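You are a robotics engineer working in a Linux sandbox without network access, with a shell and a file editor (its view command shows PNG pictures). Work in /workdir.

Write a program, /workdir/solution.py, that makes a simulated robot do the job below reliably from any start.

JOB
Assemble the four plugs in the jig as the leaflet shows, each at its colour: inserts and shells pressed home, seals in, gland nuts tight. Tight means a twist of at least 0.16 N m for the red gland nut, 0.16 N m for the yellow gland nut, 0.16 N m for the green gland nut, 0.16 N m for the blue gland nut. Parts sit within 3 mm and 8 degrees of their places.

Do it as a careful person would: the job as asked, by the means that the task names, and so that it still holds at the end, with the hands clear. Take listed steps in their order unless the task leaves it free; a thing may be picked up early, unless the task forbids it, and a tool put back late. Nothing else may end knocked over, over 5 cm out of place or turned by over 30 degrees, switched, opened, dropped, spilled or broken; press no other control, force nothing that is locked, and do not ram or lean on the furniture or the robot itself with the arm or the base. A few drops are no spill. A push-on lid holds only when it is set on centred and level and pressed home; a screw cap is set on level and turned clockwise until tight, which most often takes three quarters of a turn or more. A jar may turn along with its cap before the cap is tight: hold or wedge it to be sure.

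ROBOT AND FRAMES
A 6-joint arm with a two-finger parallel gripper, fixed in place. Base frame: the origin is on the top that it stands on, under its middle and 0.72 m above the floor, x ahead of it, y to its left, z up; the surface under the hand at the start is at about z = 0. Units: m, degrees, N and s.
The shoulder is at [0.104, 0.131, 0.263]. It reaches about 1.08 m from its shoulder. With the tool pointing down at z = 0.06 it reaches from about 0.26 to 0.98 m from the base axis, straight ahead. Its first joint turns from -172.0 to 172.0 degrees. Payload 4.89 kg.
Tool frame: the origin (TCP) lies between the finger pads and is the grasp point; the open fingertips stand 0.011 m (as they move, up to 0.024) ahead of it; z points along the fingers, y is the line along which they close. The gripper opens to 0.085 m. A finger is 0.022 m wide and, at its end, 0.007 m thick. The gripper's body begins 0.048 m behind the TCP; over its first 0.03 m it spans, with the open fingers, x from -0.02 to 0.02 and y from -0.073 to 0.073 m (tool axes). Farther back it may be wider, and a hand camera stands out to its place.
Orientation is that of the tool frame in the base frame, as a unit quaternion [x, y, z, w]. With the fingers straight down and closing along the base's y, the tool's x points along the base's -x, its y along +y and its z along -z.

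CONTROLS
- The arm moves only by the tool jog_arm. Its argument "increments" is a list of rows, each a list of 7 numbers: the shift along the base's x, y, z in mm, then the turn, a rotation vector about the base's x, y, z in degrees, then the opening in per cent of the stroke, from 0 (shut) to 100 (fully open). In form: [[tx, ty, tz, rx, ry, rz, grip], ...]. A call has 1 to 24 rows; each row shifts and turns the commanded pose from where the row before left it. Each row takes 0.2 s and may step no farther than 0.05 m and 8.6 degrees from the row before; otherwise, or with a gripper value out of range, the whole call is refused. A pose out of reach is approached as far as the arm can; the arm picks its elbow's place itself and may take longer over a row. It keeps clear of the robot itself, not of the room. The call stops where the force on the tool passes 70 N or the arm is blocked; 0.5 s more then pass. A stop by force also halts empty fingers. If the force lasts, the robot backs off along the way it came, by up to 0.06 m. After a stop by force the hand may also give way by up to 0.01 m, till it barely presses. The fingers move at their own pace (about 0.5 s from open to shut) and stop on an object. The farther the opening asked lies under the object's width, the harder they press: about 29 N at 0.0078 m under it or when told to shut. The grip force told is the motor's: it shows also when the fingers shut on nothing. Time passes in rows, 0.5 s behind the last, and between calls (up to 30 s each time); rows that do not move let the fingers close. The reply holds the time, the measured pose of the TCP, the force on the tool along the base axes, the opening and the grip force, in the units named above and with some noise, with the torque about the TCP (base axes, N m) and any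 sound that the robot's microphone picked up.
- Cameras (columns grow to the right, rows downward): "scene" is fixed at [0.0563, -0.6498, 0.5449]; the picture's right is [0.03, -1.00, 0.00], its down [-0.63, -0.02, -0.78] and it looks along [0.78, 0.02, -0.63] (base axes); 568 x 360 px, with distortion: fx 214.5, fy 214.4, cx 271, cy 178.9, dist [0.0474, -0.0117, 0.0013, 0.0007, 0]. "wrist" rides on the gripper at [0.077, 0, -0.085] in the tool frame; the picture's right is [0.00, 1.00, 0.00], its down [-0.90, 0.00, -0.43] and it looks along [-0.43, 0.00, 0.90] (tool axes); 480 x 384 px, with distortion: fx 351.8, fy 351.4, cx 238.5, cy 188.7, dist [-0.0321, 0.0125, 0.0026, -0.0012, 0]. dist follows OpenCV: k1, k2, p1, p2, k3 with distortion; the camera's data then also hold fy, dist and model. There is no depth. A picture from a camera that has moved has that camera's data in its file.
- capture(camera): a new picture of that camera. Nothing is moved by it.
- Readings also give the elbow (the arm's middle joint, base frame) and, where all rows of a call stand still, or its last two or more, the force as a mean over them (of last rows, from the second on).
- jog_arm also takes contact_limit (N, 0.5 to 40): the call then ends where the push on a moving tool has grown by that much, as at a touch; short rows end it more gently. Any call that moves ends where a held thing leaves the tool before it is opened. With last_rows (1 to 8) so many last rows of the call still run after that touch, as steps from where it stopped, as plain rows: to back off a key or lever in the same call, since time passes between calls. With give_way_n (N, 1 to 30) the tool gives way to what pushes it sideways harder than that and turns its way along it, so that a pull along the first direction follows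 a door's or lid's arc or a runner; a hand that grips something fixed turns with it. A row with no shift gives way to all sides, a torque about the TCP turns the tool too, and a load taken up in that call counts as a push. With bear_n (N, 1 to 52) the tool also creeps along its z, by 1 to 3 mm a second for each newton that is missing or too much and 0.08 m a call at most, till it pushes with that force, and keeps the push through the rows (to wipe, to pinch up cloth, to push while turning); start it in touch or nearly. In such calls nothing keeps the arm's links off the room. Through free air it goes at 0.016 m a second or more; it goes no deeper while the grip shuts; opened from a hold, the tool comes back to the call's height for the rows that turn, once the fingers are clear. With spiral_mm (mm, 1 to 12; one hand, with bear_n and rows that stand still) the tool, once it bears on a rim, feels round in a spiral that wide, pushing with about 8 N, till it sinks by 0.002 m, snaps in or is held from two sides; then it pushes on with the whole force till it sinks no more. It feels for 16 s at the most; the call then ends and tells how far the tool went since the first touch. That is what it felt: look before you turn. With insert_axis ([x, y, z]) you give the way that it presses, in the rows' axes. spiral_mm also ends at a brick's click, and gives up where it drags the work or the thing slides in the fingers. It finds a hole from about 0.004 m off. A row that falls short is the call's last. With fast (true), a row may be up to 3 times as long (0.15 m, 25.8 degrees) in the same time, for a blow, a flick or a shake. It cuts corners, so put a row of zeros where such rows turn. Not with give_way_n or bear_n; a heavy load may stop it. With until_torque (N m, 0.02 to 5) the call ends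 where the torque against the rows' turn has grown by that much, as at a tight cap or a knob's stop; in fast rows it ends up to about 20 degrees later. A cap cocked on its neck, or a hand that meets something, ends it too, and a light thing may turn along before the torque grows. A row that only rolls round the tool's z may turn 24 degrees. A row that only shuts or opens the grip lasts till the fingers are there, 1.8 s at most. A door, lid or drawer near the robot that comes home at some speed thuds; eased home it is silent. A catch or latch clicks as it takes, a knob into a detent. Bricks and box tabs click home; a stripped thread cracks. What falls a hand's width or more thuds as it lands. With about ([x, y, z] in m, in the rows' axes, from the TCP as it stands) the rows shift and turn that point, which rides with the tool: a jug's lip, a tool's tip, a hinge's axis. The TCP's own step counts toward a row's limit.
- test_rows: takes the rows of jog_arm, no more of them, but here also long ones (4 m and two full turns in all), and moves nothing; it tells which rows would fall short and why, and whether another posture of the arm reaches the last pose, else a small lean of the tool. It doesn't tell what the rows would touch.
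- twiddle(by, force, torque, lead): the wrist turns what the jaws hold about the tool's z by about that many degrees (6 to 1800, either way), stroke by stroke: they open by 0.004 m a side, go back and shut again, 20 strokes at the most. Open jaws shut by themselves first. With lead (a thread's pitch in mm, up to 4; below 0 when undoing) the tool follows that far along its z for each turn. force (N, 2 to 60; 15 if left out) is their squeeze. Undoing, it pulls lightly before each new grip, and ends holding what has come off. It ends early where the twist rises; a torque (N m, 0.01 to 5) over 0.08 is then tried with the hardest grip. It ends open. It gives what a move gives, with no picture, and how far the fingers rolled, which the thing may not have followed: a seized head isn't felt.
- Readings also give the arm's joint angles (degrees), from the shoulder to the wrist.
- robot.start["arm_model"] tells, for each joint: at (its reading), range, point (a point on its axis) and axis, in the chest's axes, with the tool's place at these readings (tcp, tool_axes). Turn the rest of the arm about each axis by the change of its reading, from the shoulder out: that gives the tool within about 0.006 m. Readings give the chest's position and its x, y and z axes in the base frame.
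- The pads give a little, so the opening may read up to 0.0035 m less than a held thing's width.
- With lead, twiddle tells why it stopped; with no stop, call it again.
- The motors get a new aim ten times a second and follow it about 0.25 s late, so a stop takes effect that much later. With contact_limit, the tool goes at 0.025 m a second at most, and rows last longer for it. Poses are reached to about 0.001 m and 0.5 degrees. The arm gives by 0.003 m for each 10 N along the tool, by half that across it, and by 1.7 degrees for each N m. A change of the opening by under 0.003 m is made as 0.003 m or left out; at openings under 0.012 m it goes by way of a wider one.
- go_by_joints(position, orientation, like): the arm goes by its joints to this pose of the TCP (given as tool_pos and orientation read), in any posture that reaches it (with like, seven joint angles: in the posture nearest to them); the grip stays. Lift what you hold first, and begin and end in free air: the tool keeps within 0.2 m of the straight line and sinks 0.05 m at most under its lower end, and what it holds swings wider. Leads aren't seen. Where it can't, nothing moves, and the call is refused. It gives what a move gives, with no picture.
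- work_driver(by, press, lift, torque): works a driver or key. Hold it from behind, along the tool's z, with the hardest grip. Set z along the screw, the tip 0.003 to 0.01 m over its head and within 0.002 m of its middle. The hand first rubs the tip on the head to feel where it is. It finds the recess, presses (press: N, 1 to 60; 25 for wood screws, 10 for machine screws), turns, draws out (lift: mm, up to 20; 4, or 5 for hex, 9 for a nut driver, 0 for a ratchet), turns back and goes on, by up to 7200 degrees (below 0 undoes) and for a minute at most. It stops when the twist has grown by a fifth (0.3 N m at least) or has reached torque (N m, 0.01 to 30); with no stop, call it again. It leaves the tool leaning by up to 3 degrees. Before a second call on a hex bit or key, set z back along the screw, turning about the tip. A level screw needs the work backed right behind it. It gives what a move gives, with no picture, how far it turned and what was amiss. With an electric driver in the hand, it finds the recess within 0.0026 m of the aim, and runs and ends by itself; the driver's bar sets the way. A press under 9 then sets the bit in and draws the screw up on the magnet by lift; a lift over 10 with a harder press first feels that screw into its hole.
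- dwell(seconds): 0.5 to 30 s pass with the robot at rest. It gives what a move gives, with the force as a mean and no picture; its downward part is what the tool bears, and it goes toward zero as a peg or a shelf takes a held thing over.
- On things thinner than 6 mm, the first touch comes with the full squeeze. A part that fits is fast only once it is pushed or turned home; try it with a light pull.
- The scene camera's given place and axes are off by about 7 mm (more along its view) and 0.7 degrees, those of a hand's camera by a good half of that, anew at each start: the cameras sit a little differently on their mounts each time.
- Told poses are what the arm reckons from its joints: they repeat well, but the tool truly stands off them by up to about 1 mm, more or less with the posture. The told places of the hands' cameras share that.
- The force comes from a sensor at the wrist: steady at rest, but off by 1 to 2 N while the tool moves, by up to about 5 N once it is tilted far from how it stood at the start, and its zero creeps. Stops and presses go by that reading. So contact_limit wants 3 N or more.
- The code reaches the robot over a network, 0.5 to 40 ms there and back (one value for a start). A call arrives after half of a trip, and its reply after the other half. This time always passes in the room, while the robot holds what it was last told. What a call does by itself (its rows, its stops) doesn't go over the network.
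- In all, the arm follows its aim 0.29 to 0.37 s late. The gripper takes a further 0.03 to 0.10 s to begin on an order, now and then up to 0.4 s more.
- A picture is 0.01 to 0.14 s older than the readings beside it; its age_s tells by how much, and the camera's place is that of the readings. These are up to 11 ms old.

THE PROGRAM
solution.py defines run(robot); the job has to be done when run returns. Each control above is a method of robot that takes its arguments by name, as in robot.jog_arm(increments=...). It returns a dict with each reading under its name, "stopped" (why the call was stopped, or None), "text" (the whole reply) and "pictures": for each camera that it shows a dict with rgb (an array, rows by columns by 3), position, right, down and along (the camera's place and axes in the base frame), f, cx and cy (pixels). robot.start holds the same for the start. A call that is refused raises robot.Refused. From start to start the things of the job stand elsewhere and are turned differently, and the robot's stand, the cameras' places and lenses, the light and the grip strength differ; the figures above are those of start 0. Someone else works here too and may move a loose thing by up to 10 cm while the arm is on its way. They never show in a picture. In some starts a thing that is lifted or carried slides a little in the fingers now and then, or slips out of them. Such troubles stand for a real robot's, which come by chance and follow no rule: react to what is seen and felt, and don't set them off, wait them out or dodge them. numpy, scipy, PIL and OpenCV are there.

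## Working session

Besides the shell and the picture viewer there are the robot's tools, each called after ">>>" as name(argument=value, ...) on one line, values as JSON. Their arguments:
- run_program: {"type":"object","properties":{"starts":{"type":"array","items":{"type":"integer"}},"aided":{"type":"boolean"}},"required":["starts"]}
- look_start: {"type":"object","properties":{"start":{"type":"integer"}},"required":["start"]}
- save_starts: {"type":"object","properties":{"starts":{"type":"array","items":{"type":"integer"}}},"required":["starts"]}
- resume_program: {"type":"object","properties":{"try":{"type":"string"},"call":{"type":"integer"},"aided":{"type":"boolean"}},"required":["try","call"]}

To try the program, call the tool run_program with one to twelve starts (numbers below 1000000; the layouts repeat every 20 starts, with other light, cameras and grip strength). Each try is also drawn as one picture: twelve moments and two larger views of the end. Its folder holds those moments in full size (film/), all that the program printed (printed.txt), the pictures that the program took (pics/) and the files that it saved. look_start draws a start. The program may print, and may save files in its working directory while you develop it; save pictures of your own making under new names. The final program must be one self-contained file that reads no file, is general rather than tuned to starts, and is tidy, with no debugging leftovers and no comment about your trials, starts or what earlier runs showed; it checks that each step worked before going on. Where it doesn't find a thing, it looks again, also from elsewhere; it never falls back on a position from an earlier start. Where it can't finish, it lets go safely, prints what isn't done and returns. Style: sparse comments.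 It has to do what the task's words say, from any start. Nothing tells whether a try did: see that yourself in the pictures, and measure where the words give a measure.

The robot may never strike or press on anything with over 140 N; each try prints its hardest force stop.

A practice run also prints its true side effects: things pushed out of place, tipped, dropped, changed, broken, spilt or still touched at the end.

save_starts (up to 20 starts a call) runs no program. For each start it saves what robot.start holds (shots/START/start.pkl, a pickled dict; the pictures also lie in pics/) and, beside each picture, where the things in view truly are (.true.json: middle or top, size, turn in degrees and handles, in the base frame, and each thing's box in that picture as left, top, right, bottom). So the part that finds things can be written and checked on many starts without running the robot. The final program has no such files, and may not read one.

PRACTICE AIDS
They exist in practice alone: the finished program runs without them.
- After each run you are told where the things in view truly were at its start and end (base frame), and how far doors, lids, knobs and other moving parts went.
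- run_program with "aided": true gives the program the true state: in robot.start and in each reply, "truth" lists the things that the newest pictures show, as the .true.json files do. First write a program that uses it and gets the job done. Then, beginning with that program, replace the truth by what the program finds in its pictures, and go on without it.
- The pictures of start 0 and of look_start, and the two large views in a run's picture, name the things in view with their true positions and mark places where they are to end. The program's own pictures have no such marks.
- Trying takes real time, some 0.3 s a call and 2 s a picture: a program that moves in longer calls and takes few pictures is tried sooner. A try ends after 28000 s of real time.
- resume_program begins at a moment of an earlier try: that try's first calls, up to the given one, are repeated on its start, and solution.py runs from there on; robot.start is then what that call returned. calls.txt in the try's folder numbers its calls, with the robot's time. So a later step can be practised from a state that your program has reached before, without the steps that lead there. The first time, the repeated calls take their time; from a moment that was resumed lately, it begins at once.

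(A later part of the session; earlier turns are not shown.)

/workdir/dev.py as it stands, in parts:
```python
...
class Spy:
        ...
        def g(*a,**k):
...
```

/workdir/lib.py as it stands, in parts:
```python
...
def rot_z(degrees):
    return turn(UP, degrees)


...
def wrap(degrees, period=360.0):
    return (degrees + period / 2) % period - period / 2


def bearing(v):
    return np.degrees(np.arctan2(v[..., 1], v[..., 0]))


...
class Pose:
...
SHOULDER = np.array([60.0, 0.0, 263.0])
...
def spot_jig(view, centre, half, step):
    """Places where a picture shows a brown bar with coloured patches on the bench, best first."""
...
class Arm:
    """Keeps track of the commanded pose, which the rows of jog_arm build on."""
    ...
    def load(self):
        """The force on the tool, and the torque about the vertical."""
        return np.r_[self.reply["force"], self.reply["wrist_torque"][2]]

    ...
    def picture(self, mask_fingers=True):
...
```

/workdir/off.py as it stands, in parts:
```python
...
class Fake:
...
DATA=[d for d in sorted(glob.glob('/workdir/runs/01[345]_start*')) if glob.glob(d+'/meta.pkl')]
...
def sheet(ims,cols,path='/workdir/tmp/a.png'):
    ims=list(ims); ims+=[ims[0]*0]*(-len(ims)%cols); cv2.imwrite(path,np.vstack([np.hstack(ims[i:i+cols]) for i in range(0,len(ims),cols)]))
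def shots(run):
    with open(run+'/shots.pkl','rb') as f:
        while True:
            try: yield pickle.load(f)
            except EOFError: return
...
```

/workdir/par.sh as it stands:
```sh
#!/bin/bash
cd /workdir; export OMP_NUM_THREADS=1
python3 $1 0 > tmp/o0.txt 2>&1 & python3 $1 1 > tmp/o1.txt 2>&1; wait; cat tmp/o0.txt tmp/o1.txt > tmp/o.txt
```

>>> run_program(starts=[103,1031,1014,1047,1005,1000,1072,1008,1041,1082,1022,1049], aided=true)

```text
start 103: the program ran to its end; ended at 11 s after 20 calls; force stops 0; side effects: none; picture: runs/040_start103/film.png
truly, at the start (base frame, m): cord seal middle [0.325, -0.77, 0.009], turned -156.0 degrees; cord seal middle [0.373, -0.79, 0.009], turned 169.0 degrees; cord seal middle [0.366, -0.828, 0.009], turned 92.0 degrees; cord seal middle [0.322, -0.943, 0.009], turned -98.0 degrees; red pin insert middle [0.293, -0.263, 0.027], turned -91.0 degrees; red plug shell middle [0.269, -0.775, 0.022], turned -168.0 degrees; red gland nut middle [0.415, -0.3, 0.011], turned 146.0 degrees; yellow pin insert middle [0.265, -0.179, 0.022], turned -106.0 degrees; yellow plug shell middle [0.249, -0.861, 0.022], turned 142.0 degrees; yellow gland nut middle [0.363, -0.416, 0.011], turned -117.0 degrees; green pin insert middle [0.282, -0.362, 0.026], turned -179.0 degrees; green plug shell middle [0.139, -0.754, 0.022], turned 42.0 degrees; green gland nut middle [0.352, -0.294, 0.011], turned -2.0 degrees; blue pin insert middle [0.225, -0.328, 0.027], turned -91.0 degrees; blue plug shell middle [0.351, -0.671, 0.022], turned 22.0 degrees; blue gland nut middle [0.464, -0.232, 0.011], turned 116.0 degrees
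truly, at the end (base frame, m): cord seal middle [0.325, -0.77, 0.009], turned -156.0 degrees; cord seal middle [0.373, -0.79, 0.009], turned 169.0 degrees; cord seal middle [0.366, -0.828, 0.009], turned 92.0 degrees; cord seal middle [0.322, -0.943, 0.009], turned -98.0 degrees; red pin insert middle [0.293, -0.263, 0.027], turned -91.0 degrees; red plug shell middle [0.269, -0.775, 0.022], turned -168.0 degrees; red gland nut middle [0.415, -0.3, 0.011], turned 146.0 degrees; yellow pin insert middle [0.265, -0.179, 0.022], turned -106.0 degrees; yellow plug shell middle [0.249, -0.861, 0.022], turned 142.0 degrees; yellow gland nut middle [0.363, -0.416, 0.011], turned -117.0 degrees; green pin insert middle [0.282, -0.362, 0.026], turned -179.0 degrees; green plug shell middle [0.139, -0.754, 0.022], turned 42.0 degrees; green gland nut middle [0.352, -0.294, 0.011], turned -2.0 degrees; blue pin insert middle [0.225, -0.328, 0.027], turned -91.0 degrees; blue plug shell middle [0.351, -0.671, 0.022], turned 22.0 degrees; blue gland nut middle [0.464, -0.232, 0.011], turned 116.0 degrees
[-59, True, (75, 0, 0)]

start 1031: the program ran to its end; ended at 12 s after 20 calls; force stops 0; side effects: none; picture: runs/040_start1031/film.png
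truly, at the start (base frame, m): cord seal middle [0.423, -0.305, 0.009], turned 7.0 degrees; cord seal middle [0.286, -0.372, 0.009], turned 5.0 degrees; cord seal middle [0.206, -0.379, 0.009], turned -86.0 degrees; cord seal middle [0.201, -0.463, 0.009], turned -8.0 degrees; red pin insert middle [0.785, -0.311, 0.018], turned -172.0 degrees; red plug shell middle [0.162, -0.146, 0.022], turned -84.0 degrees; red gland nut middle [0.841, -0.42, 0.011], turned -33.0 degrees; yellow pin insert middle [0.88, -0.143, 0.022], turned -101.0 degrees; yellow plug shell middle [0.166, -0.281, 0.022], turned -82.0 degrees; yellow gland nut middle [0.719, -0.292, 0.011], turned -146.0 degrees; green pin insert middle [0.626, -0.297, 0.022], turned -152.0 degrees; green plug shell middle [0.368, -0.11, 0.022], turned -48.0 degrees; green gland nut middle [0.677, -0.352, 0.011], turned 97.0 degrees; blue pin insert middle [0.678, -0.136, 0.027], turned -170.0 degrees; blue plug shell middle [0.274, -0.23, 0.022], turned -89.0 degrees; blue gland nut middle [0.868, -0.288, 0.011], turned -60.0 degrees
truly, at the end (base frame, m): cord seal middle [0.286, -0.372, 0.009], turned 5.0 degrees; red pin insert middle [0.785, -0.311, 0.018], turned -172.0 degrees; red plug shell middle [0.162, -0.146, 0.022], turned -84.0 degrees; red gland nut middle [0.841, -0.42, 0.011], turned -33.0 degrees; yellow pin insert middle [0.88, -0.143, 0.022], turned -101.0 degrees; yellow plug shell middle [0.166, -0.281, 0.022], turned -82.0 degrees; yellow gland nut middle [0.719, -0.292, 0.011], turned -146.0 degrees; green pin insert middle [0.626, -0.297, 0.022], turned -152.0 degrees; green plug shell middle [0.368, -0.11, 0.022], turned -48.0 degrees; green gland nut middle [0.677, -0.352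, 0.011], turned 97.0 degrees; blue pin insert middle [0.678, -0.136, 0.027], turned -170.0 degrees; blue plug shell middle [0.274, -0.23, 0.022], turned -89.0 degrees; blue gland nut middle [0.868, -0.288, 0.011], turned -60.0 degrees
[-59, True, (75, 0, 0)]

start 1014: the program ran to its end; ended at 15 s after 20 calls; force stops 0; side effects: none; picture: runs/040_start1014/film.png
truly, at the start (base frame, m): red pin insert middle [0.336, -0.277, 0.022], turned 117.0 degrees; red plug shell middle [0.268, -0.963, 0.022], turned -20.0 degrees; red gland nut middle [0.422, -0.27, 0.011], turned 162.0 degrees; yellow pin insert middle [0.188, -0.284, 0.027], turned -95.0 degrees; yellow plug shell middle [0.432, -0.833, 0.022], turned 94.0 degrees; yellow gland nut middle [0.36, -0.42, 0.011], turned -42.0 degrees; green pin insert middle [0.248, -0.356, 0.027], turned -95.0 degrees; green plug shell middle [0.15, -0.697, 0.022], turned -97.0 degrees; green gland nut middle [0.418, -0.411, 0.011], turned -4.0 degrees; blue pin insert middle [0.182, -0.35, 0.027], turned -95.0 degrees; blue plug shell middle [0.225, -0.815, 0.022], turned -64.0 degrees; blue gland nut middle [0.457, -0.217, 0.011], turned -79.0 degrees; plug leaflet middle [0.562, -0.555, 0.133], turned -92.0 degrees; grey lead middle [0.425, -0.074, 0.003]; slotted block middle [0.218, -0.32, 0.012], turned -95.0 degrees; black lead middle [0.329, -0.074, 0.003]
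truly, at the end (base frame, m): red pin insert middle [0.336, -0.277, 0.022], turned 117.0 degrees; red plug shell middle [0.268, -0.963, 0.022], turned -20.0 degrees; red gland nut middle [0.422, -0.27, 0.011], turned 162.0 degrees; yellow pin insert middle [0.188, -0.284, 0.027], turned -95.0 degrees; yellow plug shell middle [0.432, -0.833, 0.022], turned 94.0 degrees; yellow gland nut middle [0.36, -0.42, 0.011], turned -42.0 degrees; green pin insert middle [0.248, -0.356, 0.027], turned -95.0 degrees; green plug shell middle [0.15, -0.697, 0.022], turned -97.0 degrees; green gland nut middle [0.418, -0.411, 0.011], turned -4.0 degrees; blue pin insert middle [0.182, -0.35, 0.027], turned -95.0 degrees; blue plug shell middle [0.225, -0.815, 0.022], turned -64.0 degrees; blue gland nut middle [0.457, -0.217, 0.011], turned -79.0 degrees; lead tester middle [0.265, 0.29, 0.028], turned -90.0 degrees; white lead connector middle [0.261, 0.033, 0.007], turned 0.0 degrees; black lead plug middle [0.304, 0.035, 0.008], turned 0.0 degrees; black lead connector middle [0.356, 0.033, 0.007], turned 0.0 degrees
[-37, True, (75, 0, 0)]

start 1047: the program ran to its end; ended at 16 s after 20 calls; force stops 0; side effects: none; picture: runs/040_start1047/film.png
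truly, at the start (base frame, m): cord seal middle [0.802, -0.313, 0.009], turned -160.0 degrees; cord seal middle [0.826, -0.455, 0.009], turned 132.0 degrees; red pin insert middle [0.455, 0.008, 0.022], turned -86.0 degrees; red plug shell middle [0.63, -0.562, 0.022], turned -12.0 degrees; red gland nut middle [0.542, 0.034, 0.011], turned 109.0 degrees; yellow pin insert middle [0.306, -0.111, 0.022], turned -47.0 degrees; yellow plug shell middle [0.889, -0.515, 0.022], turned -101.0 degrees; yellow gland nut middle [0.58, -0.064, 0.011], turned -176.0 degrees; green pin insert middle [0.495, -0.154, 0.027], turned -45.0 degrees; green plug shell middle [0.749, -0.543, 0.022], turned 22.0 degrees; green gland nut middle [0.586, 0.087, 0.011], turned -41.0 degrees; blue pin insert middle [0.448, -0.201, 0.027], turned -45.0 degrees; blue plug shell middle [0.859, -0.395, 0.022], turned -30.0 degrees; blue gland nut middle [0.641, 0.073, 0.011], turned 121.0 degrees; slotted block middle [0.448, -0.154, 0.012], turned -45.0 degrees; white lead middle [0.289, 0.043, 0.003]
truly, at the end (base frame, m): cord seal middle [0.826, -0.455, 0.009], turned 132.0 degrees; red pin insert middle [0.455, 0.008, 0.022], turned -86.0 degrees; red plug shell middle [0.63, -0.562, 0.022], turned -12.0 degrees; red gland nut middle [0.542, 0.034, 0.011], turned 109.0 degrees; yellow pin insert middle [0.306, -0.111, 0.022], turned -47.0 degrees; yellow plug shell middle [0.889, -0.515, 0.022], turned -101.0 degrees; yellow gland nut middle [0.58, -0.064, 0.011], turned -176.0 degrees; green pin insert middle [0.495, -0.154, 0.027], turned -45.0 degrees; green plug shell middle [0.749, -0.543, 0.022], turned 22.0 degrees; green gland nut middle [0.586, 0.087, 0.011], turned -41.0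 degrees; blue pin insert middle [0.448, -0.201, 0.027], turned -45.0 degrees; blue plug shell middle [0.859, -0.395, 0.022], turned -30.0 degrees; blue gland nut middle [0.641, 0.073, 0.011], turned 121.0 degrees; black lead connector middle [0.299, 0.204, 0.007], turned 45.0 degrees; grey lead plug middle [0.328, 0.236, 0.008], turned 45.0 degrees; grey lead connector middle [0.366, 0.272, 0.007], turned 45.0 degrees
[-20, True, (75, 0, 0)]

start 1005: the program ran to its end; ended at 12 s after 20 calls; force stops 0; side effects: none; picture: runs/040_start1005/film.png
truly, at the start (base frame, m): red pin insert middle [0.42, 0.019, 0.022], turned 74.0 degrees; red plug shell middle [0.766, -0.576, 0.022], turned 38.0 degrees; red gland nut middle [0.538, -0.009, 0.011], turned -52.0 degrees; yellow pin insert middle [0.286, -0.116, 0.022], turned 140.0 degrees; yellow plug shell middle [0.829, -0.52, 0.022], turned 133.0 degrees; yellow gland nut middle [0.583, -0.113, 0.011], turned -20.0 degrees; green pin insert middle [0.498, -0.153, 0.027], turned -24.0 degrees; green plug shell middle [0.774, -0.451, 0.022], turned -46.0 degrees; green gland nut middle [0.533, -0.088, 0.011], turned -35.0 degrees; blue pin insert middle [0.487, -0.25, 0.027], turned -125.0 degrees; blue plug shell middle [0.884, -0.421, 0.022], turned 165.0 degrees; blue gland nut middle [0.532, 0.081, 0.011], turned 116.0 degrees; grey lead middle [0.424, 0.178, 0.003]; black lead middle [0.356, 0.11, 0.003]; grey lead plug middle [0.328, 0.236, 0.008], turned 45.0 degrees; grey lead connector middle [0.366, 0.272, 0.007], turned 45.0 degrees
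truly, at the end (base frame, m): red pin insert middle [0.42, 0.019, 0.022], turned 74.0 degrees; red plug shell middle [0.766, -0.576, 0.022], turned 38.0 degrees; red gland nut middle [0.538, -0.009, 0.011], turned -52.0 degrees; yellow pin insert middle [0.286, -0.116, 0.022], turned 140.0 degrees; yellow plug shell middle [0.829, -0.52, 0.022], turned 133.0 degrees; yellow gland nut middle [0.583, -0.113, 0.011], turned -20.0 degrees; green pin insert middle [0.498, -0.153, 0.027], turned -24.0 degrees; green plug shell middle [0.774, -0.451, 0.022], turned -46.0 degrees; green gland nut middle [0.533, -0.088, 0.011], turned -35.0 degrees; blue pin insert middle [0.487, -0.25, 0.027], turned -125.0 degrees; blue plug shell middle [0.884, -0.421, 0.022], turned 165.0 degrees; blue gland nut middle [0.532, 0.081, 0.011], turned 116.0 degrees; slotted block middle [0.454, -0.169, 0.012], turned -24.0 degrees
[18, True, (75, 0, 0)]

start 1000: the program ran to its end; ended at 12 s after 20 calls; force stops 0; side effects: none; picture: runs/040_start1000/film.png
truly, at the start (base frame, m): cord seal middle [0.838, -0.253, 0.009], turned -131.0 degrees; cord seal middle [0.83, -0.384, 0.009], turned 130.0 degrees; red pin insert middle [0.418, -0.058, 0.022], turned -82.0 degrees; red plug shell middle [0.803, -0.563, 0.022], turned 108.0 degrees; red gland nut middle [0.494, 0.03, 0.011], turned 43.0 degrees; yellow pin insert middle [0.409, -0.248, 0.027], turned -7.0 degrees; yellow plug shell middle [0.975, -0.437, 0.022], turned -49.0 degrees; yellow gland nut middle [0.637, -0.04, 0.011], turned -178.0 degrees; green pin insert middle [0.483, -0.19, 0.027], turned -7.0 degrees; green plug shell middle [0.695, -0.454, 0.022], turned 45.0 degrees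; green gland nut middle [0.539, -0.106, 0.011], turned 154.0 degrees; blue pin insert middle [0.475, -0.256, 0.027], turned -7.0 degrees; blue plug shell middle [0.826, -0.306, 0.022], turned -145.0 degrees; blue gland nut middle [0.6, 0.09, 0.011], turned -105.0 degrees; slotted block middle [0.446, -0.219, 0.012], turned -7.0 degrees
truly, at the end (base frame, m): red pin insert middle [0.418, -0.058, 0.022], turned -82.0 degrees; red gland nut middle [0.494, 0.03, 0.011], turned 43.0 degrees; yellow pin insert middle [0.409, -0.248, 0.027], turned -7.0 degrees; yellow plug shell middle [0.975, -0.437, 0.022], turned -49.0 degrees; yellow gland nut middle [0.637, -0.04, 0.011], turned -178.0 degrees; green gland nut middle [0.539, -0.106, 0.011], turned 154.0 degrees; blue plug shell middle [0.826, -0.306, 0.022], turned -145.0 degrees; blue gland nut middle [0.6, 0.09, 0.011], turned -105.0 degrees; black lead connector middle [0.299, 0.204, 0.007], turned 45.0 degrees; grey lead plug middle [0.328, 0.236, 0.008], turned 45.0 degrees; grey lead connector middle [0.366, 0.272, 0.007], turned 45.0 degrees; black lead plug middle [0.261, 0.169, 0.008], turned 45.0 degrees; white lead connector middle [0.232, 0.137, 0.007], turned 45.0 degrees; grey lead middle [0.424, 0.178, 0.003]; black lead middle [0.356, 0.11, 0.003]; white lead plug middle [0.194, 0.102, 0.008], turned 45.0 degrees
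[-43, True, (75, 0, 0)]

start 1072: the program ran to its end; ended at 12 s after 20 calls; force stops 0; side effects: none; picture: runs/040_start1072/film.png
truly, at the start (base frame, m): cord seal middle [0.311, -0.774, 0.009], turned -173.0 degrees; cord seal middle [0.385, -0.721, 0.009], turned -152.0 degrees; red pin insert middle [0.274, -0.223, 0.027], turned -89.0 degrees; red plug shell middle [0.16, -0.811, 0.022], turned -54.0 degrees; red gland nut middle [0.318, -0.357, 0.011], turned -61.0 degrees; yellow pin insert middle [0.208, -0.202, 0.028], turned 94.0 degrees; yellow plug shell middle [0.254, -0.93, 0.022], turned -116.0 degrees; yellow gland nut middle [0.405, -0.425, 0.011], turned -88.0 degrees; green pin insert middle [0.274, -0.289, 0.027], turned -89.0 degrees; green plug shell middle [0.163, -0.714, 0.022], turned -36.0 degrees; green gland nut middle [0.416, -0.338, 0.011], turned -100.0 degrees; blue pin insert middle [0.229, -0.37, 0.022], turned 47.0 degrees; blue plug shell middle [0.335, -0.825, 0.022], turned -85.0 degrees; blue gland nut middle [0.508, -0.293, 0.011], turned 88.0 degrees; plug leaflet middle [0.557, -0.553, 0.133], turned -92.0 degrees; slotted block middle [0.241, -0.256, 0.012], turned -89.0 degrees
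truly, at the end (base frame, m): red pin insert middle [0.274, -0.223, 0.027], turned -89.0 degrees; red plug shell middle [0.16, -0.811, 0.022], turned -54.0 degrees; red gland nut middle [0.318, -0.357, 0.011], turned -61.0 degrees; yellow plug shell middle [0.254, -0.93, 0.022], turned -116.0 degrees; yellow gland nut middle [0.405, -0.425, 0.011], turned -88.0 degrees; green pin insert middle [0.274, -0.289, 0.027], turned -89.0 degrees; green plug shell middle [0.163, -0.714, 0.022], turned -36.0 degrees; green gland nut middle [0.416, -0.338, 0.011], turned -100.0 degrees; blue pin insert middle [0.229, -0.37, 0.022], turned 47.0 degrees; blue plug shell middle [0.335, -0.825, 0.022], turned -85.0 degrees; blue gland nut middle [0.508, -0.293, 0.011], turned 88.0 degrees; lead tester middle [0.265, 0.29, 0.028], turned -90.0 degrees; white lead connector middle [0.261, 0.033, 0.007], turned 0.0 degrees; black lead plug middle [0.304, 0.035, 0.008], turned 0.0 degrees; black lead connector middle [0.356, 0.033, 0.007], turned 0.0 degrees; white lead plug middle [0.209, 0.035, 0.008], turned 0.0 degrees
[-70, True, (75, 0, 0)]

start 1008: the program ran to its end; ended at 16 s after 20 calls; force stops 0; side effects: none; picture: runs/040_start1008/film.png
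truly, at the start (base frame, m): cord seal middle [0.416, -0.618, 0.009], turned 123.0 degrees; cord seal middle [0.332, -0.773, 0.009], turned -38.0 degrees; cord seal middle [0.486, -0.827, 0.009], turned -136.0 degrees; cord seal middle [0.481, -0.885, 0.009], turned -145.0 degrees; red pin insert middle [0.141, -0.248, 0.019], turned 41.0 degrees; red plug shell middle [0.103, -0.712, 0.022], turned -140.0 degrees; red gland nut middle [0.441, -0.274, 0.011], turned -86.0 degrees; yellow pin insert middle [0.133, -0.353, 0.027], turned -59.0 degrees; yellow plug shell middle [0.323, -0.845, 0.022], turned -95.0 degrees; yellow gland nut middle [0.411, -0.401, 0.011], turned -82.0 degrees; green pin insert middle [0.344, -0.381, 0.022], turned 36.0 degrees; green plug shell middle [0.227, -0.8, 0.022], turned -28.0 degrees; green gland nut middle [0.407, -0.339, 0.011], turned -110.0 degrees; blue pin insert middle [0.168, -0.41, 0.027], turned -59.0 degrees; blue plug shell middle [0.378, -0.684, 0.022], turned -11.0 degrees; blue gland nut middle [0.447, -0.178, 0.011], turned 154.0 degrees
truly, at the end (base frame, m): cord seal middle [0.416, -0.618, 0.009], turned 123.0 degrees; cord seal middle [0.332, -0.773, 0.009], turned -38.0 degrees; cord seal middle [0.486, -0.827, 0.009], turned -136.0 degrees; cord seal middle [0.481, -0.885, 0.009], turned -145.0 degrees; red pin insert middle [0.141, -0.248, 0.019], turned 41.0 degrees; red plug shell middle [0.103, -0.712, 0.022], turned -140.0 degrees; red gland nut middle [0.441, -0.274, 0.011], turned -86.0 degrees; yellow pin insert middle [0.133, -0.353, 0.027], turned -59.0 degrees; yellow plug shell middle [0.323, -0.845, 0.022], turned -95.0 degrees; yellow gland nut middle [0.411, -0.401, 0.011], turned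 -82.0 degrees; green pin insert middle [0.344, -0.381, 0.022], turned 36.0 degrees; green plug shell middle [0.227, -0.8, 0.022], turned -28.0 degrees; green gland nut middle [0.407, -0.339, 0.011], turned -110.0 degrees; blue pin insert middle [0.168, -0.41, 0.027], turned -59.0 degrees; blue plug shell middle [0.378, -0.684, 0.022], turned -11.0 degrees; blue gland nut middle [0.447, -0.178, 0.011], turned 154.0 degrees
[-19, True, (75, 0, 0)]

start 1041: the program ran to its end; ended at 12 s after 20 calls; force stops 0; side effects: none; picture: runs/040_start1041/film.png
truly, at the start (base frame, m): cord seal middle [0.505, -0.36, 0.009], turned -173.0 degrees; red pin insert middle [0.867, -0.281, 0.019], turned -94.0 degrees; red plug shell middle [0.272, -0.111, 0.022], turned -31.0 degrees; red gland nut middle [0.807, -0.452, 0.011], turned 77.0 degrees; yellow pin insert middle [0.855, -0.131, 0.022], turned -135.0 degrees; yellow plug shell middle [0.144, -0.308, 0.022], turned -95.0 degrees; yellow gland nut middle [0.649, -0.307, 0.011], turned 153.0 degrees; green pin insert middle [0.708, -0.302, 0.026], turned -175.0 degrees; green plug shell middle [0.213, -0.196, 0.022], turned -165.0 degrees; green gland nut middle [0.772, -0.355, 0.011], turned -82.0 degrees; blue pin insert middle [0.656, -0.17, 0.022], turned -14.0 degrees; blue plug shell middle [0.264, -0.394, 0.022], turned -177.0 degrees; blue gland nut middle [0.836, -0.351, 0.011], turned 107.0 degrees; plug leaflet middle [0.542, -0.499, 0.133], turned -180.0 degrees; slotted block middle [0.745, -0.235, 0.012], turned 180.0 degrees
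truly, at the end (base frame, m): red pin insert middle [0.867, -0.281, 0.019], turned -94.0 degrees; red plug shell middle [0.272, -0.111, 0.022], turned -31.0 degrees; red gland nut middle [0.807, -0.452, 0.011], turned 77.0 degrees; yellow pin insert middle [0.855, -0.131, 0.022], turned -135.0 degrees; yellow plug shell middle [0.144, -0.308, 0.022], turned -95.0 degrees; yellow gland nut middle [0.649, -0.307, 0.011], turned 153.0 degrees; green pin insert middle [0.708, -0.302, 0.026], turned -175.0 degrees; green plug shell middle [0.213, -0.196, 0.022], turned -165.0 degrees; green gland nut middle [0.772, -0.355, 0.011], turned -82.0 degrees; blue pin insert middle [0.656, -0.17, 0.022], turned -14.0 degrees; blue plug shell middle [0.264, -0.394, 0.022], turned -177.0 degrees; blue gland nut middle [0.836, -0.351, 0.011], turned 107.0 degrees
[-38, True, (75, 0, 0)]

start 1082: the program ran to its end; ended at 16 s after 20 calls; force stops 0; side effects: none; picture: runs/040_start1082/film.png
truly, at the start (base frame, m): cord seal middle [0.271, -0.775, 0.009], turned 21.0 degrees; cord seal middle [0.458, -0.844, 0.009], turned -110.0 degrees; red pin insert middle [0.281, -0.192, 0.027], turned -94.0 degrees; red plug shell middle [0.1, -0.726, 0.022], turned 53.0 degrees; red gland nut middle [0.384, -0.236, 0.011], turned -99.0 degrees; yellow pin insert middle [0.215, -0.187, 0.027], turned -94.0 degrees; yellow plug shell middle [0.281, -0.895, 0.022], turned -96.0 degrees; yellow gland nut middle [0.349, -0.352, 0.011], turned 37.0 degrees; green pin insert middle [0.276, -0.257, 0.027], turned -94.0 degrees; green plug shell middle [0.106, -0.653, 0.022], turned 88.0 degrees; green gland nut middle [0.46, -0.296, 0.011], turned -179.0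 degrees; blue pin insert middle [0.243, -0.334, 0.018], turned 175.0 degrees; blue plug shell middle [0.274, -0.718, 0.022], turned -50.0 degrees; blue gland nut middle [0.435, -0.208, 0.011], turned -174.0 degrees; grey lead middle [0.375, -0.024, 0.003]; grey lead connector middle [0.401, 0.083, 0.007], turned 0.0 degrees
truly, at the end (base frame, m): cord seal middle [0.271, -0.775, 0.009], turned 21.0 degrees; cord seal middle [0.458, -0.844, 0.009], turned -110.0 degrees; red pin insert middle [0.281, -0.192, 0.027], turned -94.0 degrees; red plug shell middle [0.1, -0.726, 0.022], turned 53.0 degrees; red gland nut middle [0.384, -0.236, 0.011], turned -99.0 degrees; yellow pin insert middle [0.215, -0.187, 0.027], turned -94.0 degrees; yellow plug shell middle [0.281, -0.895, 0.022], turned -96.0 degrees; yellow gland nut middle [0.349, -0.352, 0.011], turned 37.0 degrees; green pin insert middle [0.276, -0.257, 0.027], turned -94.0 degrees; green plug shell middle [0.106, -0.653, 0.022], turned 88.0 degrees; green gland nut middle [0.46, -0.296, 0.011], turned -179.0 degrees; blue pin insert middle [0.243, -0.334, 0.018], turned 175.0 degrees; blue plug shell middle [0.274, -0.718, 0.022], turned -50.0 degrees; blue gland nut middle [0.435, -0.208, 0.011], turned -174.0 degrees; lead tester middle [0.215, 0.34, 0.028], turned -90.0 degrees; black lead connector middle [0.306, 0.083, 0.007], turned 0.0 degrees
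[-18, True, (75, 0, 0)]

start 1022: the program ran to its end; ended at 15 s after 20 calls; force stops 0; side effects: none; picture: runs/040_start1022/film.png
truly, at the start (base frame, m): cord seal middle [0.372, -0.556, 0.009], turned 122.0 degrees; cord seal middle [0.324, -0.6, 0.009], turned 11.0 degrees; cord seal middle [0.271, -0.775, 0.009], turned 21.0 degrees; cord seal middle [0.457, -0.844, 0.009], turned -110.0 degrees; red pin insert middle [0.281, -0.192, 0.027], turned -94.0 degrees; red plug shell middle [0.1, -0.726, 0.022], turned 53.0 degrees; red gland nut middle [0.383, -0.236, 0.011], turned -99.0 degrees; yellow pin insert middle [0.215, -0.187, 0.027], turned -94.0 degrees; yellow plug shell middle [0.281, -0.895, 0.022], turned -96.0 degrees; yellow gland nut middle [0.348, -0.352, 0.011], turned 37.0 degrees; green pin insert middle [0.276, -0.258, 0.027], turned -94.0 degrees; green plug shell middle [0.106, -0.653, 0.022], turned 88.0 degrees; green gland nut middle [0.46, -0.296, 0.011], turned -179.0 degrees; blue pin insert middle [0.243, -0.334, 0.018], turned 175.0 degrees; blue plug shell middle [0.273, -0.718, 0.022], turned -50.0 degrees; blue gland nut middle [0.435, -0.208, 0.011], turned -174.0 degrees
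truly, at the end (base frame, m): cord seal middle [0.372, -0.556, 0.009], turned 122.0 degrees; cord seal middle [0.324, -0.6, 0.009], turned 11.0 degrees; cord seal middle [0.271, -0.775, 0.009], turned 21.0 degrees; cord seal middle [0.457, -0.844, 0.009], turned -110.0 degrees; red pin insert middle [0.281, -0.192, 0.027], turned -94.0 degrees; red plug shell middle [0.1, -0.726, 0.022], turned 53.0 degrees; red gland nut middle [0.383, -0.236, 0.011], turned -99.0 degrees; yellow pin insert middle [0.215, -0.187, 0.027], turned -94.0 degrees; yellow plug shell middle [0.281, -0.895, 0.022], turned -96.0 degrees; yellow gland nut middle [0.348, -0.352, 0.011], turned 37.0 degrees; green pin insert middle [0.276, -0.258, 0.027], turned -94.0 degrees; green plug shell middle [0.106, -0.653, 0.022], turned 88.0 degrees; green gland nut middle [0.46, -0.296, 0.011], turned -179.0 degrees; blue pin insert middle [0.243, -0.334, 0.018], turned 175.0 degrees; blue plug shell middle [0.273, -0.718, 0.022], turned -50.0 degrees; blue gland nut middle [0.435, -0.208, 0.011], turned -174.0 degrees
[-35, True, (75, 0, 0)]

start 1049: the program ran to its end; ended at 14 s after 20 calls; force stops 0; side effects: none; picture: runs/040_start1049/film.png
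truly, at the start (base frame, m): cord seal middle [0.377, -0.626, 0.009], turned 83.0 degrees; cord seal middle [0.471, -0.816, 0.009], turned -83.0 degrees; cord seal middle [0.433, -0.882, 0.009], turned 9.0 degrees; cord seal middle [0.479, -0.943, 0.009], turned 172.0 degrees; red pin insert middle [0.256, -0.254, 0.027], turned -82.0 degrees; red plug shell middle [0.154, -0.899, 0.022], turned -63.0 degrees; red gland nut middle [0.368, -0.237, 0.011], turned -4.0 degrees; yellow pin insert middle [0.191, -0.263, 0.027], turned -82.0 degrees; yellow plug shell middle [0.256, -0.772, 0.022], turned -122.0 degrees; yellow gland nut middle [0.327, -0.411, 0.011], turned -79.0 degrees; green pin insert middle [0.354, -0.31, 0.019], turned -37.0 degrees; green plug shell middle [0.289, -0.879, 0.022], turned 105.0 degrees; green gland nut middle [0.356, -0.348, 0.011], turned -99.0 degrees; blue pin insert middle [0.249, -0.4, 0.019], turned 171.0 degrees; blue plug shell middle [0.351, -0.779, 0.022], turned 131.0 degrees; blue gland nut middle [0.429, -0.234, 0.011], turned -9.0 degrees
truly, at the end (base frame, m): cord seal middle [0.471, -0.816, 0.009], turned -83.0 degrees; cord seal middle [0.433, -0.882, 0.009], turned 9.0 degrees; cord seal middle [0.479, -0.943, 0.009], turned 172.0 degrees; red pin insert middle [0.256, -0.254, 0.027], turned -82.0 degrees; red plug shell middle [0.154, -0.899, 0.022], turned -63.0 degrees; red gland nut middle [0.368, -0.237, 0.011], turned -4.0 degrees; yellow pin insert middle [0.191, -0.263, 0.027], turned -82.0 degrees; yellow plug shell middle [0.256, -0.772, 0.022], turned -122.0 degrees; yellow gland nut middle [0.327, -0.411, 0.011], turned -79.0 degrees; green pin insert middle [0.354, -0.31, 0.019], turned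 -37.0 degrees; green plug shell middle [0.289, -0.879, 0.022], turned 105.0 degrees; green gland nut middle [0.356, -0.348, 0.011], turned -99.0 degrees; blue pin insert middle [0.249, -0.4, 0.019], turned 171.0 degrees; blue plug shell middle [0.351, -0.779, 0.022], turned 131.0 degrees; blue gland nut middle [0.429, -0.234, 0.011], turned -9.0 degrees; lead tester middle [0.265, 0.29, 0.028], turned -90.0 degrees
[-70, True, (75, 0, 0)]
```

```bash
cd /workdir; grep -h "short" runs/040_start103/log.txt | head -2; cat > tmp/lo.py <<'E'
import sys; sys.path.insert(0,'/workdir')
from off import *
J={int(d.split('start')[1]):Pose(*pickle.load(open(d+'/meta.pkl','rb'))['jig']) for d in DATA}
half=int(sys.argv[1]); ims=[]
for d in sorted(glob.glob('/workdir/runs/040_start*'))[half::2]:
    n=int(d.split('start')[1]); T=J[n%20]
    st=pickle.load(open(f'/workdir/shots/{n}/start.pkl','rb')); f=Fake(st); arm=Arm(f); row=[]
    for r in sorted(shots(d),key=lambda r:int(r['tag'])):
        f.cur=r; arm.reply=r; v=arm.picture(); h=int(r['tag'])
        found=spot_jig(v,SHOULDER+rot_z(h)@[600,0,0],450,5)
        ims.append(cv2.resize(r['pictures']['wrist']['rgb'][::-1,::-1,::-1],(240,192)))
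        row.append(f"{h}:"+",".join(f"{s:.2f}"+('+' if np.linalg.norm((g.p-T.p)[:2])<25 and abs(wrap(bearing(g.R[:,0])-bearing(T.R[:,0])))<6 else ('f' if np.linalg.norm((g.p-T.p)[:2])<25 else '-')) for s,g in found[:2]))
    print(n,'  '.join(row))
sheet(ims,6,f'/workdir/tmp/lo{half}.png')
E
time ./par.sh tmp/lo.py; cat tmp/o.txt
```

```text
20 test_rows short: row 2, 3, 4 (row 2: the arm would meet the robot's body; short by 0.026 m and 4.0 degrees; no clear posture reaches the last pose from here; it does with the tool turned by [-26.0, -14.0, -5.0] degree
1000 -75:  -50:0.39-  -25:0.86+  0:0.53+  25:  50:
1008 -75:0.81+  -50:0.71+  -25:  0:  25:  50:0.17-
1022 -75:0.93+  -50:0.71+  -25:  0:  25:  50:0.15-
1031 -75:0.16-  -50:0.66+  -25:0.84+  0:0.46-,0.15-  25:  50:
1047 -75:  -50:0.41+  -25:0.93+  0:0.50+  25:  50:
1072 -75:0.80+  -50:0.61+  -25:  0:  25:  50:0.17-
1005 -75:  -50:0.42+,0.41-  -25:0.88+  0:0.54+  25:  50:
1014 -75:0.92+  -50:0.75+  -25:  0:  25:  50:0.17-
103 -75:0.92+  -50:0.76+  -25:  0:  25:  50:0.17-
1041 -75:  -50:0.60+  -25:0.94+  0:0.54-,0.15-  25:  50:
1049 -75:0.94+  -50:0.73+  -25:  0:  25:  50:0.18-,0.16-
1082 -75:1.02+  -50:0.78+  -25:  0:  25:  50:0.15-
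real	0m28.673s
user	0m56.224s
sys	0m0.225s
```

View /workdir/tmp/lo0.png

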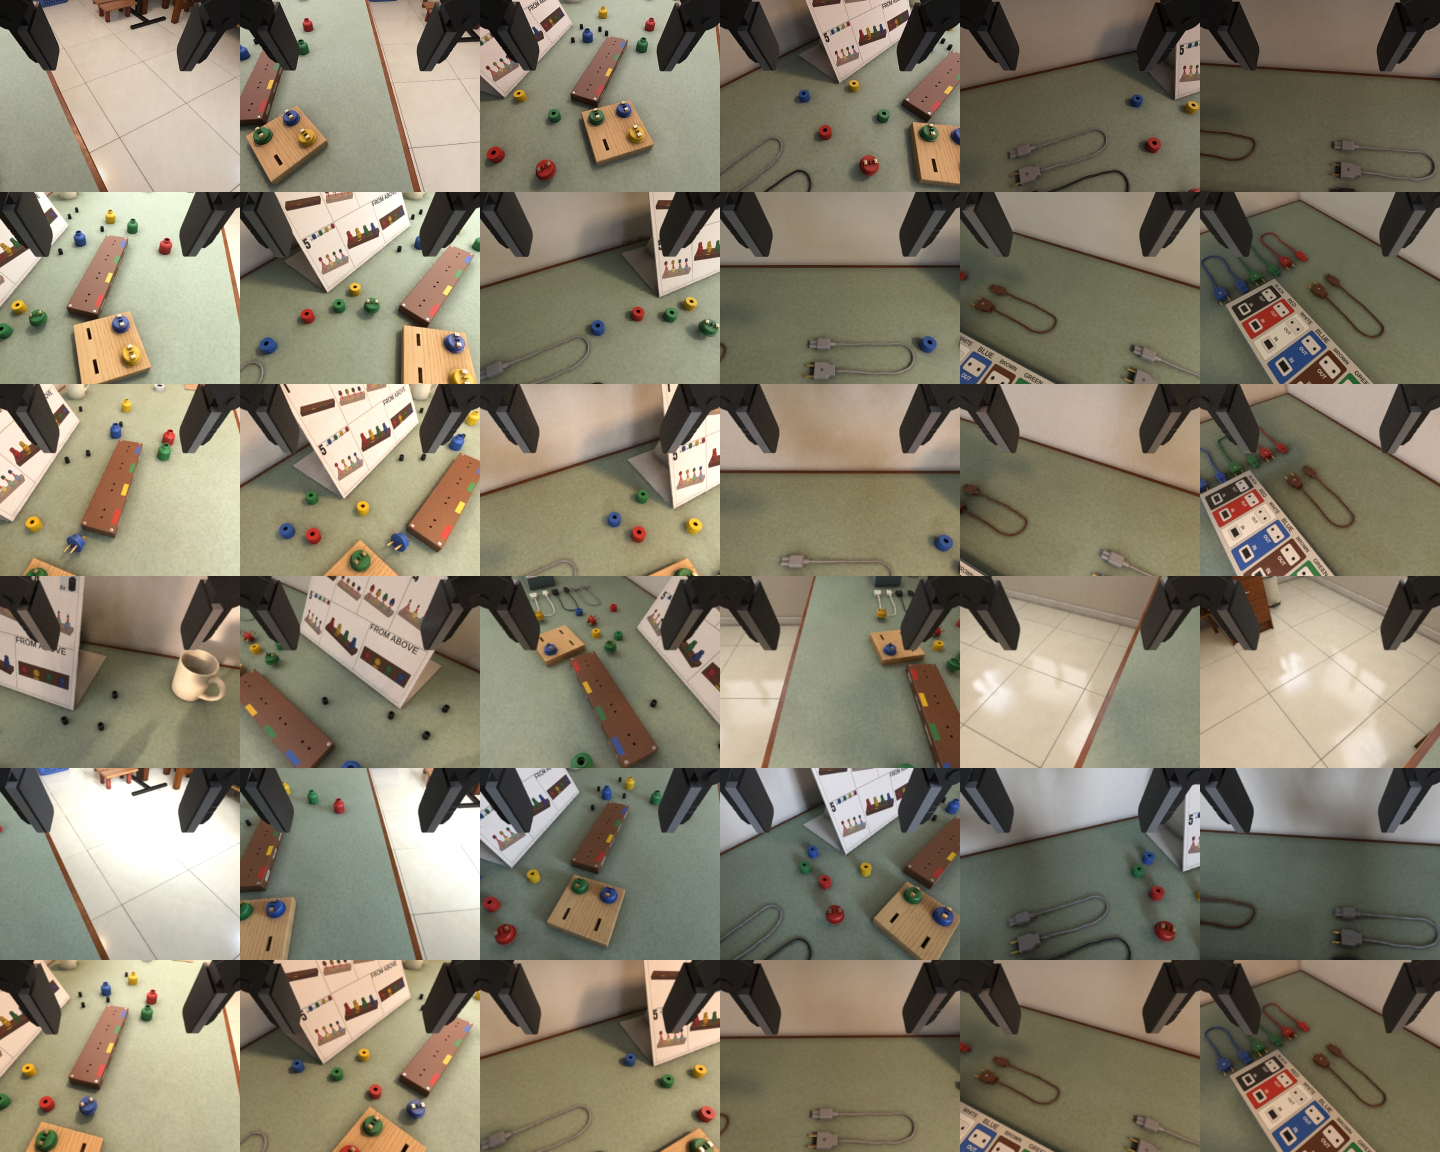

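```bash
cd /workdir; ls runs/034_start102 | head; cat runs/034_start102/printed.txt | head -40; grep -n -i "block" runs/034_start102/calls.txt | head -20 | cut -c1-220; N=$(grep -n -i "block" runs/034_start102/calls.txt | head -1 | cut -d: -f1); sed -n "$((N-4)),$((N+22))p" runs/034_start102/calls.txt | cut -c1-200
```

```text
calls.txt
film
film.png
pics
printed.txt
solution.py
Trouble: the fingers met something on the way to the green gland nut.
Trouble: the arm was stopped on its way: stopped in row 2: the arm was blocked (upper arm on something outside); the commanded pose is now the measured one.
Trouble: the arm was stopped on its way: stopped in row 2: the arm was blocked (upper arm on something outside); the commanded pose is now the measured one.
Trouble: the arm was stopped on its way: stopped in row 2: the arm was blocked (upper arm on something outside); the commanded pose is now the measured one.
Trouble: the arm was stopped on its way: stopped in row 2: the arm was blocked (upper arm on something outside); the commanded pose is now the measured one.
Trouble: the arm was stopped on its way: stopped in row 2: the arm was blocked (upper arm on something outside); the commanded pose is now the measured one.
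Trouble: the arm was stopped on its way: stopped in row 2: the arm was blocked (upper arm on something outside); the commanded pose is now the measured one.
Trouble: the arm was stopped on its way: stopped in row 2: the arm was blocked (upper arm on something outside); the commanded pose is now the measured one.
Trouble: the arm was stopped on its way: stopped in row 2: the arm was blocked (upper arm on something outside); the commanded pose is now the measured one.
Trouble: the arm was stopped on its way: stopped in row 2: the arm was blocked (upper arm on something outside); the commanded pose is now the measured one.
Trouble: the arm was stopped on its way: stopped in row 2: the arm was blocked (upper arm on something outside); the commanded pose is now the measured one.
Trouble: the arm was stopped on its way: stopped in row 2: the arm was blocked (upper arm on something outside); the commanded pose is now the measured one.
Trouble: the arm was stopped on its way: stopped in row 2: the arm was blocked (upper arm on something outside); the commanded pose is now the measured one.
Trouble: the arm was stopped on its way: stopped in row 2: the arm was blocked (upper arm on something outside); the commanded pose is now the measured one.
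Trouble: the arm was stopped on its way: stopped in row 2: the arm was blocked; the commanded pose is now the measured one.
red plug: assembled
yellow plug: assembled
green plug: not done: gland nut
blue plug: assembledsed: invalid option -- '4'
Usage: sed [OPTION]... {script-only-if-no-other-script} [input-file]...

  -n, --quiet, --silent
                 suppress automatic printing of pattern space
      --debug
                 annotate program execution
  -e script, --expression=script
                 add the script to the commands to be executed
  -f script-file, --file=script-file
                 add the contents of script-file to the commands to be executed
  --follow-symlinks
                 follow symlinks when processing in place
  -i[SUFFIX], --in-place[=SUFFIX]
                 edit files in place (makes backup if SUFFIX supplied)
  -l N, --line-length=N
                 specify the desired line-wrap length for the 'l' command
  --posix
                 disable all GNU extensions.
  -E, -r, --regexp-extended
                 use extended regular expressions in the script
                 (for portability use POSIX -E).
  -s, --separate
                 consider files as separate rather than as a single,
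                 continuous long stream.
      --sandbox
                 operate in sandbox mode (disable e/r/w commands).
  -u, --unbuffered
                 load minimal amounts of data from the input files and flush
                 the output buffers more often
  -z, --null-data
                 separate lines by NUL characters
      --help     display this help and exit
      --version  output version information and exit

If no -e, --expression, -f, or --file option is given, then the first
non-option argument is taken as the sed script to interpret.  All
remaining arguments are names of input files; if no input files are
specified, then the standard input is read.

GNU sed home page: <https://www.gnu.org/software/sed/>.
General help using GNU software: <https://www.gnu.org/gethelp/>.
```

```bash
cd /workdir; head -5 runs/034_start102/calls.txt | cut -c1-250; wc -l runs/034_start102/calls.txt; grep -n -i "stop" runs/034_start102/calls.txt | tail -30 | cut -c1-160
```

```text
1 0.0 s capture
2 1.8 s test_rows
3 3.6 s jog_arm
4 4.5 s go_by_joints
5 4.5 s capture
921 runs/034_start102/calls.txt
```

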